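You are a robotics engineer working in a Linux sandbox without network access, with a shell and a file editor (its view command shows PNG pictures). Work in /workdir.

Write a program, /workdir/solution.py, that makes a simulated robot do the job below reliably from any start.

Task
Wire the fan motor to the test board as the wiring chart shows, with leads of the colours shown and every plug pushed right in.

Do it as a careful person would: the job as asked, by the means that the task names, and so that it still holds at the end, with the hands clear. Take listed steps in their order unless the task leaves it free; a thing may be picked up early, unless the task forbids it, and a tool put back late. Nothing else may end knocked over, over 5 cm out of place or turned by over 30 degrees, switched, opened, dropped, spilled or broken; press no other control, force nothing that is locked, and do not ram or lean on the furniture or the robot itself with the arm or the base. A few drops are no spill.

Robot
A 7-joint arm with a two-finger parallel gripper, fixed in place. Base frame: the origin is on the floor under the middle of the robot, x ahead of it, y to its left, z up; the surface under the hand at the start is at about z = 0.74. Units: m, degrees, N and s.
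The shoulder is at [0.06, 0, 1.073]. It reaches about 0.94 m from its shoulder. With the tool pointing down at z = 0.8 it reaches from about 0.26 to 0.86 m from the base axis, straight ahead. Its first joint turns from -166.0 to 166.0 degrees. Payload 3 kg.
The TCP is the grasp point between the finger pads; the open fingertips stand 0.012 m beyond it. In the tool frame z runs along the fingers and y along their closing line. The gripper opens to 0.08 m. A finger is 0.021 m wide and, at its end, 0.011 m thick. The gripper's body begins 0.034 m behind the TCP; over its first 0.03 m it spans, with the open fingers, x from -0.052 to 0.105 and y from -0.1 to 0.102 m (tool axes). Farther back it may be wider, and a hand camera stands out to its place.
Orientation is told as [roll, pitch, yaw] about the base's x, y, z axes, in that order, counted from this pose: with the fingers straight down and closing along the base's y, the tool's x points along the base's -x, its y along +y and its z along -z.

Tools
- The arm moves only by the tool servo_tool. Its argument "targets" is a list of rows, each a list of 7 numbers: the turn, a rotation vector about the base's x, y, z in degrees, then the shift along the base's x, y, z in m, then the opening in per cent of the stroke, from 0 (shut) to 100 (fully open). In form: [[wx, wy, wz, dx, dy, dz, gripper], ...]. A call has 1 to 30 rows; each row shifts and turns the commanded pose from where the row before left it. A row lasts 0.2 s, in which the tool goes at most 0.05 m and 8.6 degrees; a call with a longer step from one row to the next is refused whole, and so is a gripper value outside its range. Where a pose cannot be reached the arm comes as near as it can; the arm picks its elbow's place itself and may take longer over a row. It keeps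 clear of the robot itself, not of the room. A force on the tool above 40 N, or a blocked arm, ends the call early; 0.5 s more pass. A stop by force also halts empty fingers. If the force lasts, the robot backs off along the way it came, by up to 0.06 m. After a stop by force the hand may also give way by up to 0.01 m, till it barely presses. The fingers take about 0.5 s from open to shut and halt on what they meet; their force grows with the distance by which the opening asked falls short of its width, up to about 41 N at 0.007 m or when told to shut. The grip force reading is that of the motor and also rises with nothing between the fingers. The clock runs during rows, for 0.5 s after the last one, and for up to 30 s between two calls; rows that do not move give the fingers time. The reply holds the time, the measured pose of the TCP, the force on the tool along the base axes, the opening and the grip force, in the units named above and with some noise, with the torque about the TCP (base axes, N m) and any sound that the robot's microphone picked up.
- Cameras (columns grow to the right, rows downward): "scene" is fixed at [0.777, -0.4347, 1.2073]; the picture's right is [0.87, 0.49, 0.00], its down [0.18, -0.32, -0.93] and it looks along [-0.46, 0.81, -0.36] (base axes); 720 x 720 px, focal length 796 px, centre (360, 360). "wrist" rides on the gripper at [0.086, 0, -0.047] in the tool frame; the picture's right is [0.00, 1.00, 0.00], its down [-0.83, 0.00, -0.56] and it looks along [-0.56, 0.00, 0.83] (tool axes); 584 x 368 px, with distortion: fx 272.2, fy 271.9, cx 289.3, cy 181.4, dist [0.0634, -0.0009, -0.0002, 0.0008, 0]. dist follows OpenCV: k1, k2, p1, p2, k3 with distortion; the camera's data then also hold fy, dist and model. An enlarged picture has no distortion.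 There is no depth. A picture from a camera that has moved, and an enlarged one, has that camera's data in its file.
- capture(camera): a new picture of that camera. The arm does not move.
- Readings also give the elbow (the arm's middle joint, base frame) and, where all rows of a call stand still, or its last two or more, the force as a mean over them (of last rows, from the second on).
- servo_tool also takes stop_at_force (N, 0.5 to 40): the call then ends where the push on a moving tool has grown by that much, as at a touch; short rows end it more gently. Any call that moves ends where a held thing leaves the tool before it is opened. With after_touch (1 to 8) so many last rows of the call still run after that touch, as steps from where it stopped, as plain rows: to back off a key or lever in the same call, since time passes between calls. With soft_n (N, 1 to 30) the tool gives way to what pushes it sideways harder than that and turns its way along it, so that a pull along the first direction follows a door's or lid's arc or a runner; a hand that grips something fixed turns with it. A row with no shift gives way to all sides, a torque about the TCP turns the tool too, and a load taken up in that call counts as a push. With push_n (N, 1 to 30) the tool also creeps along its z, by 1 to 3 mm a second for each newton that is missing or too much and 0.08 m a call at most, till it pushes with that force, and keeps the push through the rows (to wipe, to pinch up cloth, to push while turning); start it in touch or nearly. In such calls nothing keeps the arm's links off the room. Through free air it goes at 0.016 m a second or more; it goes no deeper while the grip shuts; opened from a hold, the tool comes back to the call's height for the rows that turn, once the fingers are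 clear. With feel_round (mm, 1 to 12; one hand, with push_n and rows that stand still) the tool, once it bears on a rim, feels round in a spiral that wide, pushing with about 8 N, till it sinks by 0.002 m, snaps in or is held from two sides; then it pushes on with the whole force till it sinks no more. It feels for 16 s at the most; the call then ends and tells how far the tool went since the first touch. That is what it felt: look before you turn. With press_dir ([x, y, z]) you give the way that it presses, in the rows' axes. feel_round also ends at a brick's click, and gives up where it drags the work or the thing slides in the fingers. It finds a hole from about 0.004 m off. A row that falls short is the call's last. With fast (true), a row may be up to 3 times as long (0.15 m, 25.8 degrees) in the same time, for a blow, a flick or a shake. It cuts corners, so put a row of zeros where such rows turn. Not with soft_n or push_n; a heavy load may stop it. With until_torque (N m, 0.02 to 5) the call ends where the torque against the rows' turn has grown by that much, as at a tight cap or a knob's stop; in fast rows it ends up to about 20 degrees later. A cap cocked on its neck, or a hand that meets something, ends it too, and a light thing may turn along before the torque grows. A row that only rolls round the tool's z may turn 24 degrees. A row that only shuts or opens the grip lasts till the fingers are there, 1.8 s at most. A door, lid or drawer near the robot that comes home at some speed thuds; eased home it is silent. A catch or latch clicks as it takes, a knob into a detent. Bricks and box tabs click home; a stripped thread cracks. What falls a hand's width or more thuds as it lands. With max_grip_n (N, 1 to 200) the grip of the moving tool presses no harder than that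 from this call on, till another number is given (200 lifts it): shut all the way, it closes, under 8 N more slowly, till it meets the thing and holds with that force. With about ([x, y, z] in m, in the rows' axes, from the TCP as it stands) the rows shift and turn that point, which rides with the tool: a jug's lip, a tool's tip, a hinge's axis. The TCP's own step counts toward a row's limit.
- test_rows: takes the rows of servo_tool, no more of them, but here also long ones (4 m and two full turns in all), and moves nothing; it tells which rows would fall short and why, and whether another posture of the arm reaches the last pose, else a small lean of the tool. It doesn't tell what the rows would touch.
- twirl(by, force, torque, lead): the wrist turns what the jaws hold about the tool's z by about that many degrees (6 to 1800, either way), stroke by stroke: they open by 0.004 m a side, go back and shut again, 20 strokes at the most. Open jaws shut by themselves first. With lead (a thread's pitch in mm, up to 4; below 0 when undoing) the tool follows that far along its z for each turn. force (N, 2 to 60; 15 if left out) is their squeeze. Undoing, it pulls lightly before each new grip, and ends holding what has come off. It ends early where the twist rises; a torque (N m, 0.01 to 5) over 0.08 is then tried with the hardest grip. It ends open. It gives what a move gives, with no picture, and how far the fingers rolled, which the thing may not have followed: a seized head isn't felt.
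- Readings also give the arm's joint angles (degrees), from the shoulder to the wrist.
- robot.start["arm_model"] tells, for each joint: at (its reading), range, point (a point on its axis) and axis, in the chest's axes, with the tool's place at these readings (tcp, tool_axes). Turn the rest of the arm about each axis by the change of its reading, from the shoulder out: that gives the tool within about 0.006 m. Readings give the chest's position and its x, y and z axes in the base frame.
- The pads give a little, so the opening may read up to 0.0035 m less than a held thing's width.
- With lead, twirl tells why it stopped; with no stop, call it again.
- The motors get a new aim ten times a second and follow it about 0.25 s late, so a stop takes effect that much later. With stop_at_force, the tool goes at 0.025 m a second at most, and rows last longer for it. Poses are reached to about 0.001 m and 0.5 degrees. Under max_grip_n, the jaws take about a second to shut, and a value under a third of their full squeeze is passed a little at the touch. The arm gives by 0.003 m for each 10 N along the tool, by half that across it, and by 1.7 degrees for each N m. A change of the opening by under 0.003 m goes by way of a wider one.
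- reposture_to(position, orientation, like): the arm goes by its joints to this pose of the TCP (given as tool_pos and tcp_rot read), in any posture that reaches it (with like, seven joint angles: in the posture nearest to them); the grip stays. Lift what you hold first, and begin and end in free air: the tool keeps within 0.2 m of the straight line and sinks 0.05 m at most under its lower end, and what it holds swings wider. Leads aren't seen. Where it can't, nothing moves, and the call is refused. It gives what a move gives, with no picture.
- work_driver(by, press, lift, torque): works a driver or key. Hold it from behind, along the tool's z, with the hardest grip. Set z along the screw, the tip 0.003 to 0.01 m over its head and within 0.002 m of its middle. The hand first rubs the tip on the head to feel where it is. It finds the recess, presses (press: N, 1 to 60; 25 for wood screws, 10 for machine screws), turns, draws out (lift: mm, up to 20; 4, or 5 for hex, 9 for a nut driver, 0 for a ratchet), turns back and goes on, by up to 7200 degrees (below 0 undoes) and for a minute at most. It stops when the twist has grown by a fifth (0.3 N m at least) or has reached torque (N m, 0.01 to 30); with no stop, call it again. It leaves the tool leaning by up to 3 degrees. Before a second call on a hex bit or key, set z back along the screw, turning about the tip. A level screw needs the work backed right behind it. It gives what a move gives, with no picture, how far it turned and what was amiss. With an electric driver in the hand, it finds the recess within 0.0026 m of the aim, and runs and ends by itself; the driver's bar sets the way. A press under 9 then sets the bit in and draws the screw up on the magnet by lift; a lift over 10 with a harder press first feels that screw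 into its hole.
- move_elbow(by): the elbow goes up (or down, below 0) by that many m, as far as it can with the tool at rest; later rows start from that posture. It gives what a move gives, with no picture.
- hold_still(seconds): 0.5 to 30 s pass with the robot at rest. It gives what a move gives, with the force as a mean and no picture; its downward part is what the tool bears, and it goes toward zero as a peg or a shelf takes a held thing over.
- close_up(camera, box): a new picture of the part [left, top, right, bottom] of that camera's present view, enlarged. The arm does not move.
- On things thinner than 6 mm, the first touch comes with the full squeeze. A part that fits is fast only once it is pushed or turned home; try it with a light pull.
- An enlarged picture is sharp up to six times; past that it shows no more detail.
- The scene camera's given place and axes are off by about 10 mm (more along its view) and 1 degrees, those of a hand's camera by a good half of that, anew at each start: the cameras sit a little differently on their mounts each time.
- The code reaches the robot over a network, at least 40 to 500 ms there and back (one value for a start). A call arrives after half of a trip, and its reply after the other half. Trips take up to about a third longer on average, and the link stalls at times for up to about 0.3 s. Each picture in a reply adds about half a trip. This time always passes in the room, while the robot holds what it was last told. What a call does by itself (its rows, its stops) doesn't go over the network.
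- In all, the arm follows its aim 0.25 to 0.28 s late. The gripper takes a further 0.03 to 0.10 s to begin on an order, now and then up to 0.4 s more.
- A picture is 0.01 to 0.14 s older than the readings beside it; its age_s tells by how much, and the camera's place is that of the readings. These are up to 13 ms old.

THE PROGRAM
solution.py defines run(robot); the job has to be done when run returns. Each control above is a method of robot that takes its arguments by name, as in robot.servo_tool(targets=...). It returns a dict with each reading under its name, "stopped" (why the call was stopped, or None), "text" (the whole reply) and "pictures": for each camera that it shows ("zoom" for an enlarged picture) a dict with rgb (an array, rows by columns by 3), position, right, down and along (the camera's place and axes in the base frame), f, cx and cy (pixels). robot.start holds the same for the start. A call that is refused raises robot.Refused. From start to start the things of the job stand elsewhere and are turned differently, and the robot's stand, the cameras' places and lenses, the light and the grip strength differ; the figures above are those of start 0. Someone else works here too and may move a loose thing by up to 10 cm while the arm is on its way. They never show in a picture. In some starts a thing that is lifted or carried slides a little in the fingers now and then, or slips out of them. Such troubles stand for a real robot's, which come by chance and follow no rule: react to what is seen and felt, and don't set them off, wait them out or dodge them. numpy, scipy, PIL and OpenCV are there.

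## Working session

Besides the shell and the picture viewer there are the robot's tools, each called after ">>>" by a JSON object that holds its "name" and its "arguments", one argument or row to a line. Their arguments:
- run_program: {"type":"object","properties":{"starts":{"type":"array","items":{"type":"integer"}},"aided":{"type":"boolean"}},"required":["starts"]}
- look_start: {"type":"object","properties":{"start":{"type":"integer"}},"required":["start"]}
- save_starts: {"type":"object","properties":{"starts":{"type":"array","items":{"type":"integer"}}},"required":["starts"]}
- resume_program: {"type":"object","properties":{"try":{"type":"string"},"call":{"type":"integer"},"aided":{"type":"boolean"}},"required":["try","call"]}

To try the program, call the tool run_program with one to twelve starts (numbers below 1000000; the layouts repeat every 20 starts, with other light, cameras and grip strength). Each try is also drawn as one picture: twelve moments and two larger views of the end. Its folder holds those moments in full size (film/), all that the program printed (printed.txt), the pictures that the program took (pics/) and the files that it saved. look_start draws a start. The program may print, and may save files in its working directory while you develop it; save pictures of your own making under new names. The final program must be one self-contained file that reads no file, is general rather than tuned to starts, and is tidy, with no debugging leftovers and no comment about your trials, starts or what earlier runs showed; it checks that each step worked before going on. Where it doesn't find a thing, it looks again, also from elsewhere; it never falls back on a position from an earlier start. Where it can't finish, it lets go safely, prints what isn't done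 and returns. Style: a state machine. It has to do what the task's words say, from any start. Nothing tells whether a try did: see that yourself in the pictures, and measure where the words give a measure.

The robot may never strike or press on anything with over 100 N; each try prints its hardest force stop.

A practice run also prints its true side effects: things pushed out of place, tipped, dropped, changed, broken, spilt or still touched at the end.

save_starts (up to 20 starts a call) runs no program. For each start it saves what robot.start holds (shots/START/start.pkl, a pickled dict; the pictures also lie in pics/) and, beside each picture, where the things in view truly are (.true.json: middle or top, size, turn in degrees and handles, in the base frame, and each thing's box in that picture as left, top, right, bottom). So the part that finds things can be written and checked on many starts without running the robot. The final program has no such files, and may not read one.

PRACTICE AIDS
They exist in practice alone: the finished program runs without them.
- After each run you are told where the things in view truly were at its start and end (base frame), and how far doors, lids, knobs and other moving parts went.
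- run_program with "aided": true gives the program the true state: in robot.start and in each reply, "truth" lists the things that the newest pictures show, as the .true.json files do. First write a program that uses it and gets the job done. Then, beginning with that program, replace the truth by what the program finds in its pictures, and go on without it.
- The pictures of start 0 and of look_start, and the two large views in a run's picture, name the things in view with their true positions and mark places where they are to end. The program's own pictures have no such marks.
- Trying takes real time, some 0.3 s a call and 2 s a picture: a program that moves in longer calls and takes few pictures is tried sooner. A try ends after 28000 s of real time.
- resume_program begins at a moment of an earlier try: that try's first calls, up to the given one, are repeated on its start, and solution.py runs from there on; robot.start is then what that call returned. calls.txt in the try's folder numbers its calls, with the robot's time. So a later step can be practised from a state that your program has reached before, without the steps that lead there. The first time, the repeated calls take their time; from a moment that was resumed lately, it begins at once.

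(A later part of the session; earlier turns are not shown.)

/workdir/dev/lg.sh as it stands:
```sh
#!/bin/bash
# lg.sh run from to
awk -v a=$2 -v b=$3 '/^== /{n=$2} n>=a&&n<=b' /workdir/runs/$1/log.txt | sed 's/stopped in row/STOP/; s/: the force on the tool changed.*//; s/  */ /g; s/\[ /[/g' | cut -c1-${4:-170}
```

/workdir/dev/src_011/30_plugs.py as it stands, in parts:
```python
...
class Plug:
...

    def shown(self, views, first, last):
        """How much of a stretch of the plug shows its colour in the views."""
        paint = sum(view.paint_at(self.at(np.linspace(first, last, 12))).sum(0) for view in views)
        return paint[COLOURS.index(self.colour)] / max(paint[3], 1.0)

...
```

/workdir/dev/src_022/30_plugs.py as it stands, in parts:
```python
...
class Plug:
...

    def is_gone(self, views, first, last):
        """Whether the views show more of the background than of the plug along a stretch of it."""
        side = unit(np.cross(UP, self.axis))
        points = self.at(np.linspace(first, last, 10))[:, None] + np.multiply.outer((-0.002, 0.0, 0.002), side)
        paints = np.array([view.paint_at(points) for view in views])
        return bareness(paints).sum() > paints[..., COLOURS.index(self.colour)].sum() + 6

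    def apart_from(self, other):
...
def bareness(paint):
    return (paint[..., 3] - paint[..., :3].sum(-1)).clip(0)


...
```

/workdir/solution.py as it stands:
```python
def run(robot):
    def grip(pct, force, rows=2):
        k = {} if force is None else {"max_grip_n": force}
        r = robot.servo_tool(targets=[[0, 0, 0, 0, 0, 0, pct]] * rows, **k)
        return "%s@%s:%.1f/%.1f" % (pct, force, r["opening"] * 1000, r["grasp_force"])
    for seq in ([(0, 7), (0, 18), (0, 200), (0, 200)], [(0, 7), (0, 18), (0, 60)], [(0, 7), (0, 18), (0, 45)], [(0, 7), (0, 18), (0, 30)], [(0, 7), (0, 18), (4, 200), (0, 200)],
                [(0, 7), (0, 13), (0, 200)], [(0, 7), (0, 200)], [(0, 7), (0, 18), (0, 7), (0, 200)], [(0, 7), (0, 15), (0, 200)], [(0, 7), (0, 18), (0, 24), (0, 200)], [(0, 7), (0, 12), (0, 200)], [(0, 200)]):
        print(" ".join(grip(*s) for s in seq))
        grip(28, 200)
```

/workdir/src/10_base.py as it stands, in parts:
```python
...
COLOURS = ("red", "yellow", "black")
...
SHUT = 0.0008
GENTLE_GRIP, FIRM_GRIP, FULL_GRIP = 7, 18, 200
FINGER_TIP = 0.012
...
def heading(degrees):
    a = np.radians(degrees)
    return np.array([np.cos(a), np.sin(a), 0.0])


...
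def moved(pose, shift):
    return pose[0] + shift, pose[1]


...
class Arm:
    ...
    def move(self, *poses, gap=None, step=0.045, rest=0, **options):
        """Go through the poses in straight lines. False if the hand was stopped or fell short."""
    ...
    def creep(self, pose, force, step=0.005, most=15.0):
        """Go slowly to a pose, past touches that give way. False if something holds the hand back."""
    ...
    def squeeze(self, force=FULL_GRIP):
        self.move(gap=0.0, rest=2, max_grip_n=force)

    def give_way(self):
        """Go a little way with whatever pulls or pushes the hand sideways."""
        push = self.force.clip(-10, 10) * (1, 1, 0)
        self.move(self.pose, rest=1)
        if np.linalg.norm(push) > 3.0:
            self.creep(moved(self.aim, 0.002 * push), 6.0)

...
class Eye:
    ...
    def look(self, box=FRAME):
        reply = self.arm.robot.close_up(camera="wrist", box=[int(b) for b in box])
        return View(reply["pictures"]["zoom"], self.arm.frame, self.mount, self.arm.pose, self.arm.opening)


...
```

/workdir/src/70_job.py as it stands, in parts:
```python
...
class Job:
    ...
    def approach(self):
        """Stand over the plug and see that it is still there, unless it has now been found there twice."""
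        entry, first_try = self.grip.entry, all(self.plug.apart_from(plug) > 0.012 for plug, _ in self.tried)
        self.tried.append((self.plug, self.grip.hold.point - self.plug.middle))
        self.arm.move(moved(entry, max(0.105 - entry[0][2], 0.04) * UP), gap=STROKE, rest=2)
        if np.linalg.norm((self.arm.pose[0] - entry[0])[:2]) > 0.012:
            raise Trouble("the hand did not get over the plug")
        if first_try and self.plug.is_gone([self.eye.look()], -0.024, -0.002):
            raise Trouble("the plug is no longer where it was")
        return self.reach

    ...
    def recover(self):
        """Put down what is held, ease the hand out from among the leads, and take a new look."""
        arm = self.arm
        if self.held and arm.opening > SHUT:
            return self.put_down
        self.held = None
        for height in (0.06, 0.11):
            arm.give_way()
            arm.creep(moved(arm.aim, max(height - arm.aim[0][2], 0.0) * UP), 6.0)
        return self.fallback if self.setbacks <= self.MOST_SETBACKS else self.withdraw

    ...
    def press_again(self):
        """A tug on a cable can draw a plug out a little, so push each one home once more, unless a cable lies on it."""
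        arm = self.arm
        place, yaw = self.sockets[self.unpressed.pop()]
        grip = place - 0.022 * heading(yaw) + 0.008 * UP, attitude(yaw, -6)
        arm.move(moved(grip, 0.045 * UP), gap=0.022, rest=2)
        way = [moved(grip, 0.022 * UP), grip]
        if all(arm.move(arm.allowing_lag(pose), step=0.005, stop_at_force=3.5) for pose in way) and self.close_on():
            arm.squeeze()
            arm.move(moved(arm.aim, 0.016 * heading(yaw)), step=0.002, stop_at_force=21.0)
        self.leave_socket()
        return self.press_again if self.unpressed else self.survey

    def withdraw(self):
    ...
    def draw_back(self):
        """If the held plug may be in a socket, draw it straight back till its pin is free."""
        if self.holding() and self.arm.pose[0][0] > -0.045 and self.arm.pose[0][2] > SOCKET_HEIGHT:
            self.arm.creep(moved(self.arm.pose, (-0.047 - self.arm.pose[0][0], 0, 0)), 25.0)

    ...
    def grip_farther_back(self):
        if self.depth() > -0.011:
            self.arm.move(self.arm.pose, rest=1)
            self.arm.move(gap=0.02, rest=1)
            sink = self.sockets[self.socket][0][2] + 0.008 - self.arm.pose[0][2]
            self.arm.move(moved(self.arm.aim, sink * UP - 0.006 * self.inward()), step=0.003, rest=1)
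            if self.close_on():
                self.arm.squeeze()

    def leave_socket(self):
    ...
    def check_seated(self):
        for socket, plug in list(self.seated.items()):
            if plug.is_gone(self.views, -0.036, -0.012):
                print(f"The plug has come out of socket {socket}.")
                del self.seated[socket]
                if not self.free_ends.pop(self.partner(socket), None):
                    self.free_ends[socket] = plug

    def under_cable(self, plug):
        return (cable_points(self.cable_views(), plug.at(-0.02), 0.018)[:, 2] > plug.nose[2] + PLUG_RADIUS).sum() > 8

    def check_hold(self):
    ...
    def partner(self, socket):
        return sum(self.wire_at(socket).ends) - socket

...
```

```bash
cd /workdir; python3 - <<'E'
def sub(f,*pairs):
    s=open(f).read()
    for a,b in pairs:
        assert s.count(a)==1,(f,a,s.count(a))
        s=s.replace(a,b)
    open(f,'w').write(s)
sub('src/10_base.py',("= 7, 18, 200","= 7, 13, 200"),("0.002 * push","0.003 * push"))
sub('src/30_plugs.py',('''    def is_gone(self, views, first, last):
        """Whether the views show more of the background than of the plug along a stretch of it."""
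''','''    def shown(self, views, first, last):
        """The share of a stretch of the plug where the views show its colour rather than the background."""
'''),('''        return bareness(paints).sum() > paints[..., COLOURS.index(self.colour)].sum() + 6
''','''        coloured = paints[..., COLOURS.index(self.colour)].sum() + 4
        return coloured / (coloured + bareness(paints).sum())
'''))
sub('src/70_job.py',
("self.plug.is_gone([self.eye.look()], -0.024, -0.002):","self.plug.shown([self.eye.look()], -0.024, -0.002) < 0.45:"),
('''        for socket, plug in list(self.seated.items()):
            if plug.is_gone(self.views, -0.036, -0.012):
                print(f"The plug has come out of socket {socket}.")
                del self.seated[socket]
                if not self.free_ends.pop(self.partner(socket), None):
                    self.free_ends[socket] = plug
''','''        for socket, plug in list(self.seated.items()):
            if plug.shown(self.views, -0.036, -0.012) < 0.27:
                self.note_empty(socket)

    def note_empty(self, socket):
        print(f"The plug has come out of socket {socket}.")
        plug = self.seated.pop(socket)
        if not self.free_ends.pop(self.partner(socket), None):
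            self.free_ends[socket] = plug
'''),
('''        place, yaw = self.sockets[self.unpressed.pop()]
''','''        socket = self.unpressed.pop()
        place, yaw = self.sockets[socket]
'''),
('''            arm.move(moved(arm.aim, 0.016 * heading(yaw)), step=0.002, stop_at_force=21.0)
''','''            arm.move(moved(arm.aim, 0.016 * heading(yaw)), step=0.002, stop_at_force=21.0)
        elif arm.opening < SHUT:
            self.note_empty(socket)
'''),
("for height in (0.06, 0.11):","for height in (0.06, 0.11, 0.15, 0.19):"),
('''            self.arm.creep(moved(self.arm.pose, (-0.047''','''            self.arm.squeeze()
            self.arm.creep(moved(self.arm.pose, (-0.047'''))
E
grep -n is_gone src/*.py dev/hook.py dev/chaos.py; python3 dev/sm.py -b $(ls -d runs/030* | grep -v 1008) | grep -E '####|\||END|aside' | sed 's/ends \[[^]]*\]//; s/entry \[[^]]*\]//; s/UNWIND \[[^]]*\] \[[^|]*/UNW/g' | grep -v '^END 14' | cut -c1-200
```

```text
##### runs/030_start1002 == 163 withdraw t=1487 real=1669 17
110  red [-143 -197 6] yaw -60 -> (2, 3) cost 2.19 gap 0.017 [0 -6 -60] [-145.2 -194.1 17.2]  | not down round the lead.    B3(-141,-195,6;-58)
114  red [-141 -196 6] yaw -59 -> (2, 3) cost 3.40 gap 0.016 [0 -6 -52] [-164.1 -160.8 13.6]  lay aside 3.18    B3(-110,-164,6;-9)
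##### runs/030_start1005 == 153 withdraw t=1412 real=1522 15
##### runs/030_start1011 == 153 withdraw t=1329 real=1437 15
##### runs/030_start1015 == 162 withdraw t=1623 real=1799 17
62  red [-55 -193 6] yaw -4 -> (6, 12) cost 0.00 gap 0.024 [0 -6 -4] [-58.2 -192.6 14.5]   land 12 [-118. -308.    6.] 9 d-3.8 d-0.7S | UNW
81  yellow [-124 -134 6] yaw -1 -> (9, 14) cost 0.00 gap 0.024 [0 -6 -1] [-127.5 -134.3 14.5]  | HARD 15: the force on the tool passed its limit at 40 N (the readin  land 9 [-142. -436.    6.] -9 d-10
119  red [-109 11 6] yaw 13 -> (1, 5) cost 3.42 gap 0.016 [0 -6 16] [-181 -4.2 13.6]  lay aside 3.42 | HARD 4: the force on the tool passed its limit at 56 N (the reading
135  red [-159 -9 6] yaw 4 -> (1, 5) cost 4.27 gap 0.019 [0 -11 32] [-246.1 -27.4 14.4]  lay aside 3.54  SHORT | the hand did not get over the plug. | UNW
##### runs/030_start1026 == 180 withdraw t=1792 real=2140 20
24  red [-130 -41 6] yaw 9 -> (2, 3) cost 0.20 gap 0.027 [0 -6 17] [-133.6 -41.2 14.5]   land 3 [-142.  -10.    6.] -8 d-4.8 d-1.1S | UNW
100  black [-88 -279 6] yaw 49 -> (8, 11) cost 4.01 gap 0.016 [0 -6 25] [-157.2 -334.2 13.6]  lay aside 3.54 | did not close on what they should.
105  black [-89 -279 6] yaw 50 -> (8, 11) cost 3.23 gap 0.016 [0 -6 43] [-116.3 -310.4 13.6]  lay aside 3.18 | heard thud
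111  black [-138 -423 9] yaw -18 -> (8, 11) cost 1.58 gap 0.027 [0 12 -10] [-142.4 -420.7 21.2]  plug in 0.7 | not down round the lead.
115  black [-143 -442 6] yaw -34 -> (8, 11) cost 3.35 gap 0.016 [0 -6 -25] [-177.5 -420.5 16.3]  lay aside 3.18
140  yellow [-90 -84 6] yaw -1 -> (9, 14) cost 3.39 gap 0.016 [0 -6 0] [-147.9 -82.8 13.6]  lay aside 3.3
##### runs/030_start1033 == 181 withdraw t=1702 real=2102 20
91  red [-92 -285 6] yaw 44 -> (6, 12) cost 3.30 gap 0.017 [0 -6 44] [-94.4 -287.4 17.2]  | did not close on what they should.    B6(-90,-286,6;38)
96  red [-90 -287 6] yaw 38 -> (6, 12) cost 2.99 gap 0.017 [0 -6 38] [-93.1 -288.9 17.2]  plug in 1.6 | did not close on what they should.    B6(-89,-288,6;37)
101  red [-89 -289 6] yaw 37 -> (6, 12) cost 3.30 gap 0.016 [0 -6 34] [-122.3 -313.8 13.6]  lay aside 3.18    B6(-157,-247,6;19)
135  yellow [-153 -127 6] yaw 46 -> (9, 14) cost 4.64 gap 0.024 [0 -6 46] [-146.4 -119.7 17.2]  lay aside 2.7
141  yellow [-155 -193 10] yaw 12 -> (9, 14) cost 6.15 gap 0.031 [18 -6 -4] [-156.3 -196.3 21.2]  lay aside 2.5
##### runs/030_start1053 == 159 withdraw t=1767 real=1860 16
100  red [-72 -572 6] yaw -22 -> (1, 5) cost 0.18 gap 0.024 [0 -11 -22] [-75.8 -570.1 15.3]  | UNW
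119  yellow [-151 -124 6] yaw 45 -> (9, 14) cost 4.23 gap 0.016 [0 -6 45] [-245.9 -223.8 13.6]  lay aside 3.9 | UNW
##### runs/030_start1060 == 177 withdraw t=1849 real=2170 19
100  red [-77 -384 8] yaw 16 -> (1, 5) cost 2.87 gap 0.024 [0 -10 16] [-68.1 -381.6 17.7]  lay aside 2.7
125  red [-119 -34 6] yaw 17 -> (2, 3) cost 4.87 gap 0.016 [0 -6 31] [-257 -98.4 13.6]  lay aside 4.02 | UNW
131  red [-145 -43 6] yaw 38 -> (2, 3) cost 0.79 gap 0.024 [0 -6 38] [-148.1 -45.5 17.2]  | heard thud | slipped from the fingers.
147  red [-159 19 9] yaw -125 -> (2, 3) cost 2.79 gap 0.024 [0 -16 55] [-160.9 17.2 19.3]  lay aside 2.5  B2(-110,-8,6;-30)
##### runs/030_start1077 == 172 withdraw t=1566 real=1802 18
24  red [-55 -322 6] yaw -7 -> (1, 5) cost 0.00 gap 0.024 [0 -6 -7] [-58.6 -321.5 14.5]   land 5 [-144.  -16.    6.] 7 d-4.0S d-0.4S | UNW
129  yellow [-131 -441 6] yaw -28 -> (9, 14) cost 4.16 gap 0.024 [0 -6 -28] [-134 -439.7 17.2]  | not down round the lead. | UNW
133  yellow [-130 -441 6] yaw -28 -> (9, 14) cost 4.25 gap 0.017 [0 -6 -28] [-133.7 -439.6 17.2]  plug in 1.6 | not down round the lead.  SHORT  B14(-130,-441,6;-28)
137  yellow [-13 -296 45] yaw 0 -> (9, 14) cost 0.70 gap 0.024 [0 -6 0] [-21.4 -296 53.5]  plug in 0.7 | heard pop  land 14 [-130. -380.    6.] 10  F d-6.9  F d-6.7S  B9(-130,-362,6;7)
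##### runs/030_start1085 == 153 withdraw t=1620 real=1693 15
##### runs/030_start175 == 165 withdraw t=2178 real=2604 19
 | UNW| UNW
5  yellow [-124 -95 6] yaw -1 -> (9, 14) cost 0.00 gap 0.024 [0 -6 -1] [-127.3 -94.4 14.5]   land 9 [-140. -432.    6.] -8  F d-1.0S d-1.0S | UNW
15  yellow [-148 -415 6] yaw -5 -> (9, 14) cost 2.77 gap 0.024 [0 -6 -5] [-151.7 -414.9 17.2]  d-4.9 d-1.4S | UNW
24  red [-52 -153 6] yaw -4 -> (4, 7) cost 0.00 gap 0.024 [0 -6 -4] [-55.7 -152.5 14.5]   land 7 [-138. -100.    6.] 5 d-5.7 d-0.6S | UNW
53  red [-105 -175 6] yaw -29 -> (2, 3) cost 0.02 gap 0.024 [0 -6 -29] [-107.8 -173.5 14.5]  d-4.4S d-1.2S | UNW
119  red [-143 -371 6] yaw -14 -> (6, 12) cost 3.90 gap 0.024 [0 -6 -14] [-133.1 -373 14.5]  lay aside 2.7
125  red [-134 -331 6] yaw -14 -> (6, 12) cost 0.07 gap 0.024 [0 -6 -14] [-137.4 -330.4 14.5]  | is no longer where it was. | UNW
138  red [-72 -369 6] yaw -25 -> (6, 12) cost 0.25 gap 0.027 [0 -6 -17] [-75.3 -367.6 14.5]  | is no longer where it was.  B12(-72,-369,6;-26)
```

```bash
cd /workdir; diff -r dev/src_022 src; cat src/*.py | awk 'length>120'; wc -l solution.py
```

```text
diff -r dev/src_022/10_base.py src/10_base.py
35c35
< GENTLE_GRIP, FIRM_GRIP, FULL_GRIP = 7, 18, 200
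---
> GENTLE_GRIP, FIRM_GRIP, FULL_GRIP = 7, 13, 200
183c183
<             self.creep(moved(self.aim, 0.002 * push), 6.0)
---
>             self.creep(moved(self.aim, 0.003 * push), 6.0)
186,187c186,189
<         """If the upper arm has wound far round, draw the hand in at this height and set the elbow upright."""
<         if abs(self.reply["joint angles"][2]) > 48:
---
>         """While the upper arm is wound far round, draw the hand in at this height and set the elbow upright."""
>         for reach in (0.43, 0.52):
>             if abs(self.reply["joint angles"][2]) <= 48:
>                 return
189c191
<             near, _ = self.frame.pose(0.43 * heading(way) + (BENCH_Z + height) * UP, TOOL_DOWN)
---
>             near, _ = self.frame.pose(reach * heading(way) + (BENCH_Z + height) * UP, TOOL_DOWN)
291a294,297
>     def dazzle(self):
>         """One where glare burns the picture out, and with it the colour of the leads."""
>         return ramp(cv2.GaussianBlur(ramp(self.rgb.min(2).astype(np.float32), 225, 250), (0, 0), 9), 0.2, 0.45)
> 
304c310
<         counts = np.maximum.reduce([1 - self.shine, red, yellow])
---
>         counts = np.maximum.reduce([(1 - self.shine) * (1 - 0.88 * self.dazzle()), red, yellow, black])
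diff -r dev/src_022/30_plugs.py src/30_plugs.py
23,24c23,24
<     def is_gone(self, views, first, last):
<         """Whether the views show more of the background than of the plug along a stretch of it."""
---
>     def shown(self, views, first, last):
>         """The share of a stretch of the plug where the views show its colour rather than the background."""
28c28,29
<         return bareness(paints).sum() > paints[..., COLOURS.index(self.colour)].sum() + 6
---
>         coloured = paints[..., COLOURS.index(self.colour)].sum() + 4
>         return coloured / (coloured + bareness(paints).sum())
diff -r dev/src_022/50_grips.py src/50_grips.py
11c11
<         picture = np.dstack([np.log(view.rgb + 8.0) * 46, view.paint[..., 3] - view.paint[..., :2].max(2)])
---
>         picture = np.dstack([np.log(view.rgb + 8.0) * 46, view.clear - view.shine - view.paint[..., :2].max(2)])
178c178
< def landing(views, wire, sockets):
---
> def landing(views, wire, sockets, shunned):
184,186c184,186
<         flat = cv2.warpPerspective(view.paint, grid, (146, 360), flags=cv2.INTER_LINEAR | cv2.WARP_INVERSE_MAP)
<         leads = flat[..., :3].max(2)
<         crowd = leads + 4 * cv2.morphologyEx(leads, cv2.MORPH_OPEN, np.ones((5, 5))) + 0.5 * (1 - flat[..., 3])
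---
>         leads, seen = [cv2.warpPerspective(layer, grid, (146, 360), flags=cv2.INTER_LINEAR | cv2.WARP_INVERSE_MAP)
>                        for layer in (view.paint[..., :3].max(2), view.clear - view.shine)]
>         crowd = leads + 4 * cv2.morphologyEx(leads, cv2.MORPH_OPEN, np.ones((5, 5))) + 0.5 * (1 - seen)
189a190
>     common += sum(np.exp(-(np.hypot(x - spot[0], y - spot[1]) / 0.045) ** 2) for spot in shunned)
diff -r dev/src_022/70_job.py src/70_job.py
13c13
<         self.seated, self.free_ends, self.loose, self.tried, self.unpressed = {}, {}, [], [], []
---
>         self.seated, self.free_ends, self.loose, self.tried, self.shunned, self.unpressed = {}, {}, [], [], [], []
73c73
<         return self.choose
---
>         return self.choose if self.setbacks <= self.MOST_SETBACKS else self.withdraw
100c100
<         if first_try and self.plug.is_gone([self.eye.look()], -0.024, -0.002):
---
>         if first_try and self.plug.shown([self.eye.look()], -0.024, -0.002) < 0.45:
151c151
<         """Begin a lead anew: lifting it will bring up its other plug, wherever that lies."""
---
>         """Begin a lead anew: lifting it will bring up its other plug, to be laid somewhere else this time."""
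153c153,154
<         del self.seated[self.socket], self.free_ends[self.partner(self.socket)]
---
>         del self.seated[self.socket]
>         self.shunned.append(self.free_ends.pop(self.partner(self.socket)).middle)
183c184
<         self.socket, self.laid = landing(views, self.wire, self.sockets)
---
>         self.socket, self.laid = landing(views, self.wire, self.sockets, self.shunned)
251c252
<         for height in (0.06, 0.11):
---
>         for height in (0.06, 0.11, 0.15, 0.19):
272a274,276
>         if arm.pose[0][2] > 0.12:
>             arm.unwind(0.38)
>             raise Trouble("the hand could not get down to the bench")
283c287,288
<         place, yaw = self.sockets[self.unpressed.pop()]
---
>         socket = self.unpressed.pop()
>         place, yaw = self.sockets[socket]
289a295,296
>         elif arm.opening < SHUT:
>             self.note_empty(socket)
347a355
>             self.arm.squeeze()
372,376c380,387
<             if plug.is_gone(self.views, -0.036, -0.012):
<                 print(f"The plug has come out of socket {socket}.")
<                 del self.seated[socket]
<                 if not self.free_ends.pop(self.partner(socket), None):
<                     self.free_ends[socket] = plug
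---
>             if plug.shown(self.views, -0.036, -0.012) < 0.27:
>                 self.note_empty(socket)
> 
>     def note_empty(self, socket):
>         print(f"The plug has come out of socket {socket}.")
>         plug = self.seated.pop(socket)
>         if not self.free_ends.pop(self.partner(socket), None):
>             self.free_ends[socket] = plug
9 solution.py
```

```bash
cd /workdir; dev/lg.sh 030_start1026 105 110 200 | tail -32; echo ......; dev/lg.sh 030_start1060 134 137 200 | tail -24
```

```text
== 105 choose t=956 real=909
 black [-89. -279. 6.] yaw 50 -> (8, 11) cost 3.23 gap 0.016 [0. -6. 43.] [-116.3 -310.4 13.6] entry [-1. -1. 10.] lay aside 3.18
== 106 approach t=956 real=914
 t972 p [-116.4 -310.9 102.6] aim-p [-0.6 -0.2 2.4] [0. -6. 43.3] F [-0. 0.9 -0.2] op 0.0801 0.0 
== 107 reach t=972 real=918
 t973 p [-115.8 -311.3 76.8] aim-p [-1.2 0.2 1.2] [0.1 -5.9 43.3] F [0.2 -0. -0.5] op 0.0 29.7 
 t976 p [-118.3 -311.5 23.9] aim-p [0. 0.6 0.5] [0.1 -5.9 43.3] F [-0.2 0.5 -0.4] op 0.0 29.3 
 t977 p [-118.3 -311.4 23.9] aim-p [0.1 0.5 0.5] [0.1 -5.9 43.3] F [0. -0. -0.3] op 0.0161 0.0 
 t978 p [-117.5 -312. 23.8] aim-p [0.2 1.3 0.6] [0.1 -5.9 43.3] F [0.4 0.1 0.6] op 0.0161 0.0 
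 t981 p [-116.6 -309.7 13.7] aim-p [0.5 0.6 0.5] [0.1 -5.9 43.3] F [-0.2 0.5 -0.3] op 0.0161 0.0 
== 108 take t=981 real=923
 t983 p [-116.6 -309.8 13.7] aim-p [0.4 0.7 0.5] [0. -6. 43.3] F [-0.1 0.1 0.8] op 0.0034 10.1 
 t984 p [-116.6 -309.8 13.9] aim-p [0.4 0.7 0.3] [0. -6. 43.3] F [-0. -0.2 0.8] op 0.0032 18.0 
 t986 p [-115.9 -309.2 33.5] aim-p [-0.2 0.1 0.7] [0. -6. 43.3] F [0.6 -0.8 -0.4] op 0.003 18.6 
 t987 p [-115.8 -309.1 33.3] aim-p [-0.3 -0. 0.9] [0. -6. 43.3] F [0.1 0.3 -0.2] op 0.0027 37.8 
== 109 put_down t=987 real=931
 t991 p [-116. -309.5 103.8] aim-p [-0.1 0.4 0.9] [0. -6. 43.3] F [0.4 -0.1 -0.2] op 0.0027 37.4 
 t997 p [-163. -429.6 103.1] aim-p [-0.2 0.5 0.7] [0.1 0.1 0.4] F [-0.6 -0.4 0.4] op 0.0027 37.5 
 t1000 p [-177.9 -429.2 43.5] aim-p [0.6 0.1 0.5] [-0. 0.1 0.1] F [0.8 -0.4 -0.2] op 0.0027 38.5 
!! heard thud
 t1004 p [-177.5 -429.8 14.8] aim-p [0.2 0.7 0. ] [0. -0.1 0.1] F [1.1 -0.1 2.5] op 0.0027 37.7 thud STOP 11
 t1004 p [-177.6 -429.6 14.4] aim-p [0.3 0.5 -0.4] [0.1 0. 0.1] F [0.4 0.3 3. ] op 0.0027 38.0 
 t1006 p [-177.6 -429.4 13.3] aim-p [0.3 0.3 0.7] [0.1 0. 0.1] F [0.2 0.2 0.5] op 0.0236 0.0 
 t1007 p [-177.6 -429.4 13.5] aim-p [0. 0. -0.2] [0.1 0. 0.1] F [-0.1 -1.1 -0.2] op 0.0236 0.0 
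 t1009 p [-178.4 -429.7 60.1] aim-p [0.8 0.4 -0.1] [0. 0. 0.1] F [0.1 -0.1 -0.1] op 0.0236 0.2 
 t1010 p [-178.8 -430.5 60.1] aim-p [0.4 0.8 0. ] [0.1 0. 0.1] F [0.4 0.2 0.2] op 0.0236 0.0 
 t1013 p [-178.6 -430.8 110.4] aim-p [0.2 1.1 -0.4] [0. 0. 0.1] F [-0.1 -0.1 0.3] op 0.0236 0.0 
== 110 survey t=1013 real=967
 b0.74(-142,-441,6;-32) b0.72(-137,-422,9;-18) y0.60(-90,-83,6;0) y0.60(-90,-122,6;0)
......
== 134 take t=1316 real=1574
 t1318 p [-147. -45.9 17.5] aim-p [0.6 -1.8 0.2] [-0.2 -6. 38.3] F [-0.1 0. -0. ] op 0.0114 9.3 
 t1319 p [-147.1 -45.9 17.5] aim-p [0.7 -1.7 0.2] [-0.2 -6. 38.3] F [-0.3 -0.1 0. ] op 0.0113 15.8 
 t1320 p [-147.9 -45.7 37.3] aim-p [1.5 -2. 0.4] [-0.2 -6.1 38.3] F [-0.4 1. 0.1] op 0.0113 16.2 
 t1322 p [-147.9 -45.7 37.2] aim-p [1.4 -2. 0.5] [-0.2 -6.1 38.3] F [0. 0.2 -0.5] op 0.0111 30.4 
== 135 lift t=1322 real=1583
 t1326 p [-148.4 -45.2 119.2] aim-p [2. -2.5 0.8] [-0.1 28.2 38.1] F [-0.9 0.6 -0.8] op 0.0111 29.7 
!! heard thud
 t1328 p [-147.8 -45.2 153.5] aim-p [0. 0. 0.] [0.1 28. 34.8] F [0.1 0.4 0.1] op 0.0 26.0 thud STOP 3: the held thing left the tool; the commanded pose is 
 t1336 p [-147.5 -47.8 319.9] aim-p [1.1 0.1 0.1] [-0.1 27.9 19. ] F [-1.3 0.5 -0.2] op 0.0 26.2 
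!! Setback: the plug slipped from the fingers.
 t1337 p [-147.6 -47.7 319.7] aim-p [0.1 -0.1 0.2] [-0.1 28. 19. ] F [-0.1 0.2 1. ] op 0.0 26.6 
 t1338 p [-147.6 -47.7 320.4] aim-p [0.1 -0.1 -0.5] [-0.1 28. 19. ] F [0. -0.1 -0. ] op 0.0 26.8 
 t1339 p [-147.6 -47.7 320.4] aim-p [0. 0. 0.] [-0.1 28. 19. ] F [0.5 1.1 -0.3] op 0.0 26.2 
 t1340 p [-147.6 -47.7 320.4] aim-p [0. 0. 0.] [-0.1 28. 19. ] F [-0.2 0.4 0.1] op 0.0 26.4 
== 136 survey t=1340 real=1600
 r0.72(-122,-46,6;32) r0.59(-200,-111,10;112)
== 137 choose t=1359 real=1622
 red [-123. -47. 6.] yaw 32 -> (2, 3) cost 3.37 gap 0.017 [0. -6. 32.] [-125.8 -48.8 17.2] entry [-4. 4. 11.] plug in 1.6
```

```bash
cd /workdir; cp -r src dev/src_032; cat src/*.py dev/hook.py > solution.py; python3 -c "import ast;ast.parse(open('solution.py').read())"; wc -l solution.py
```

```text
1610 solution.py
```

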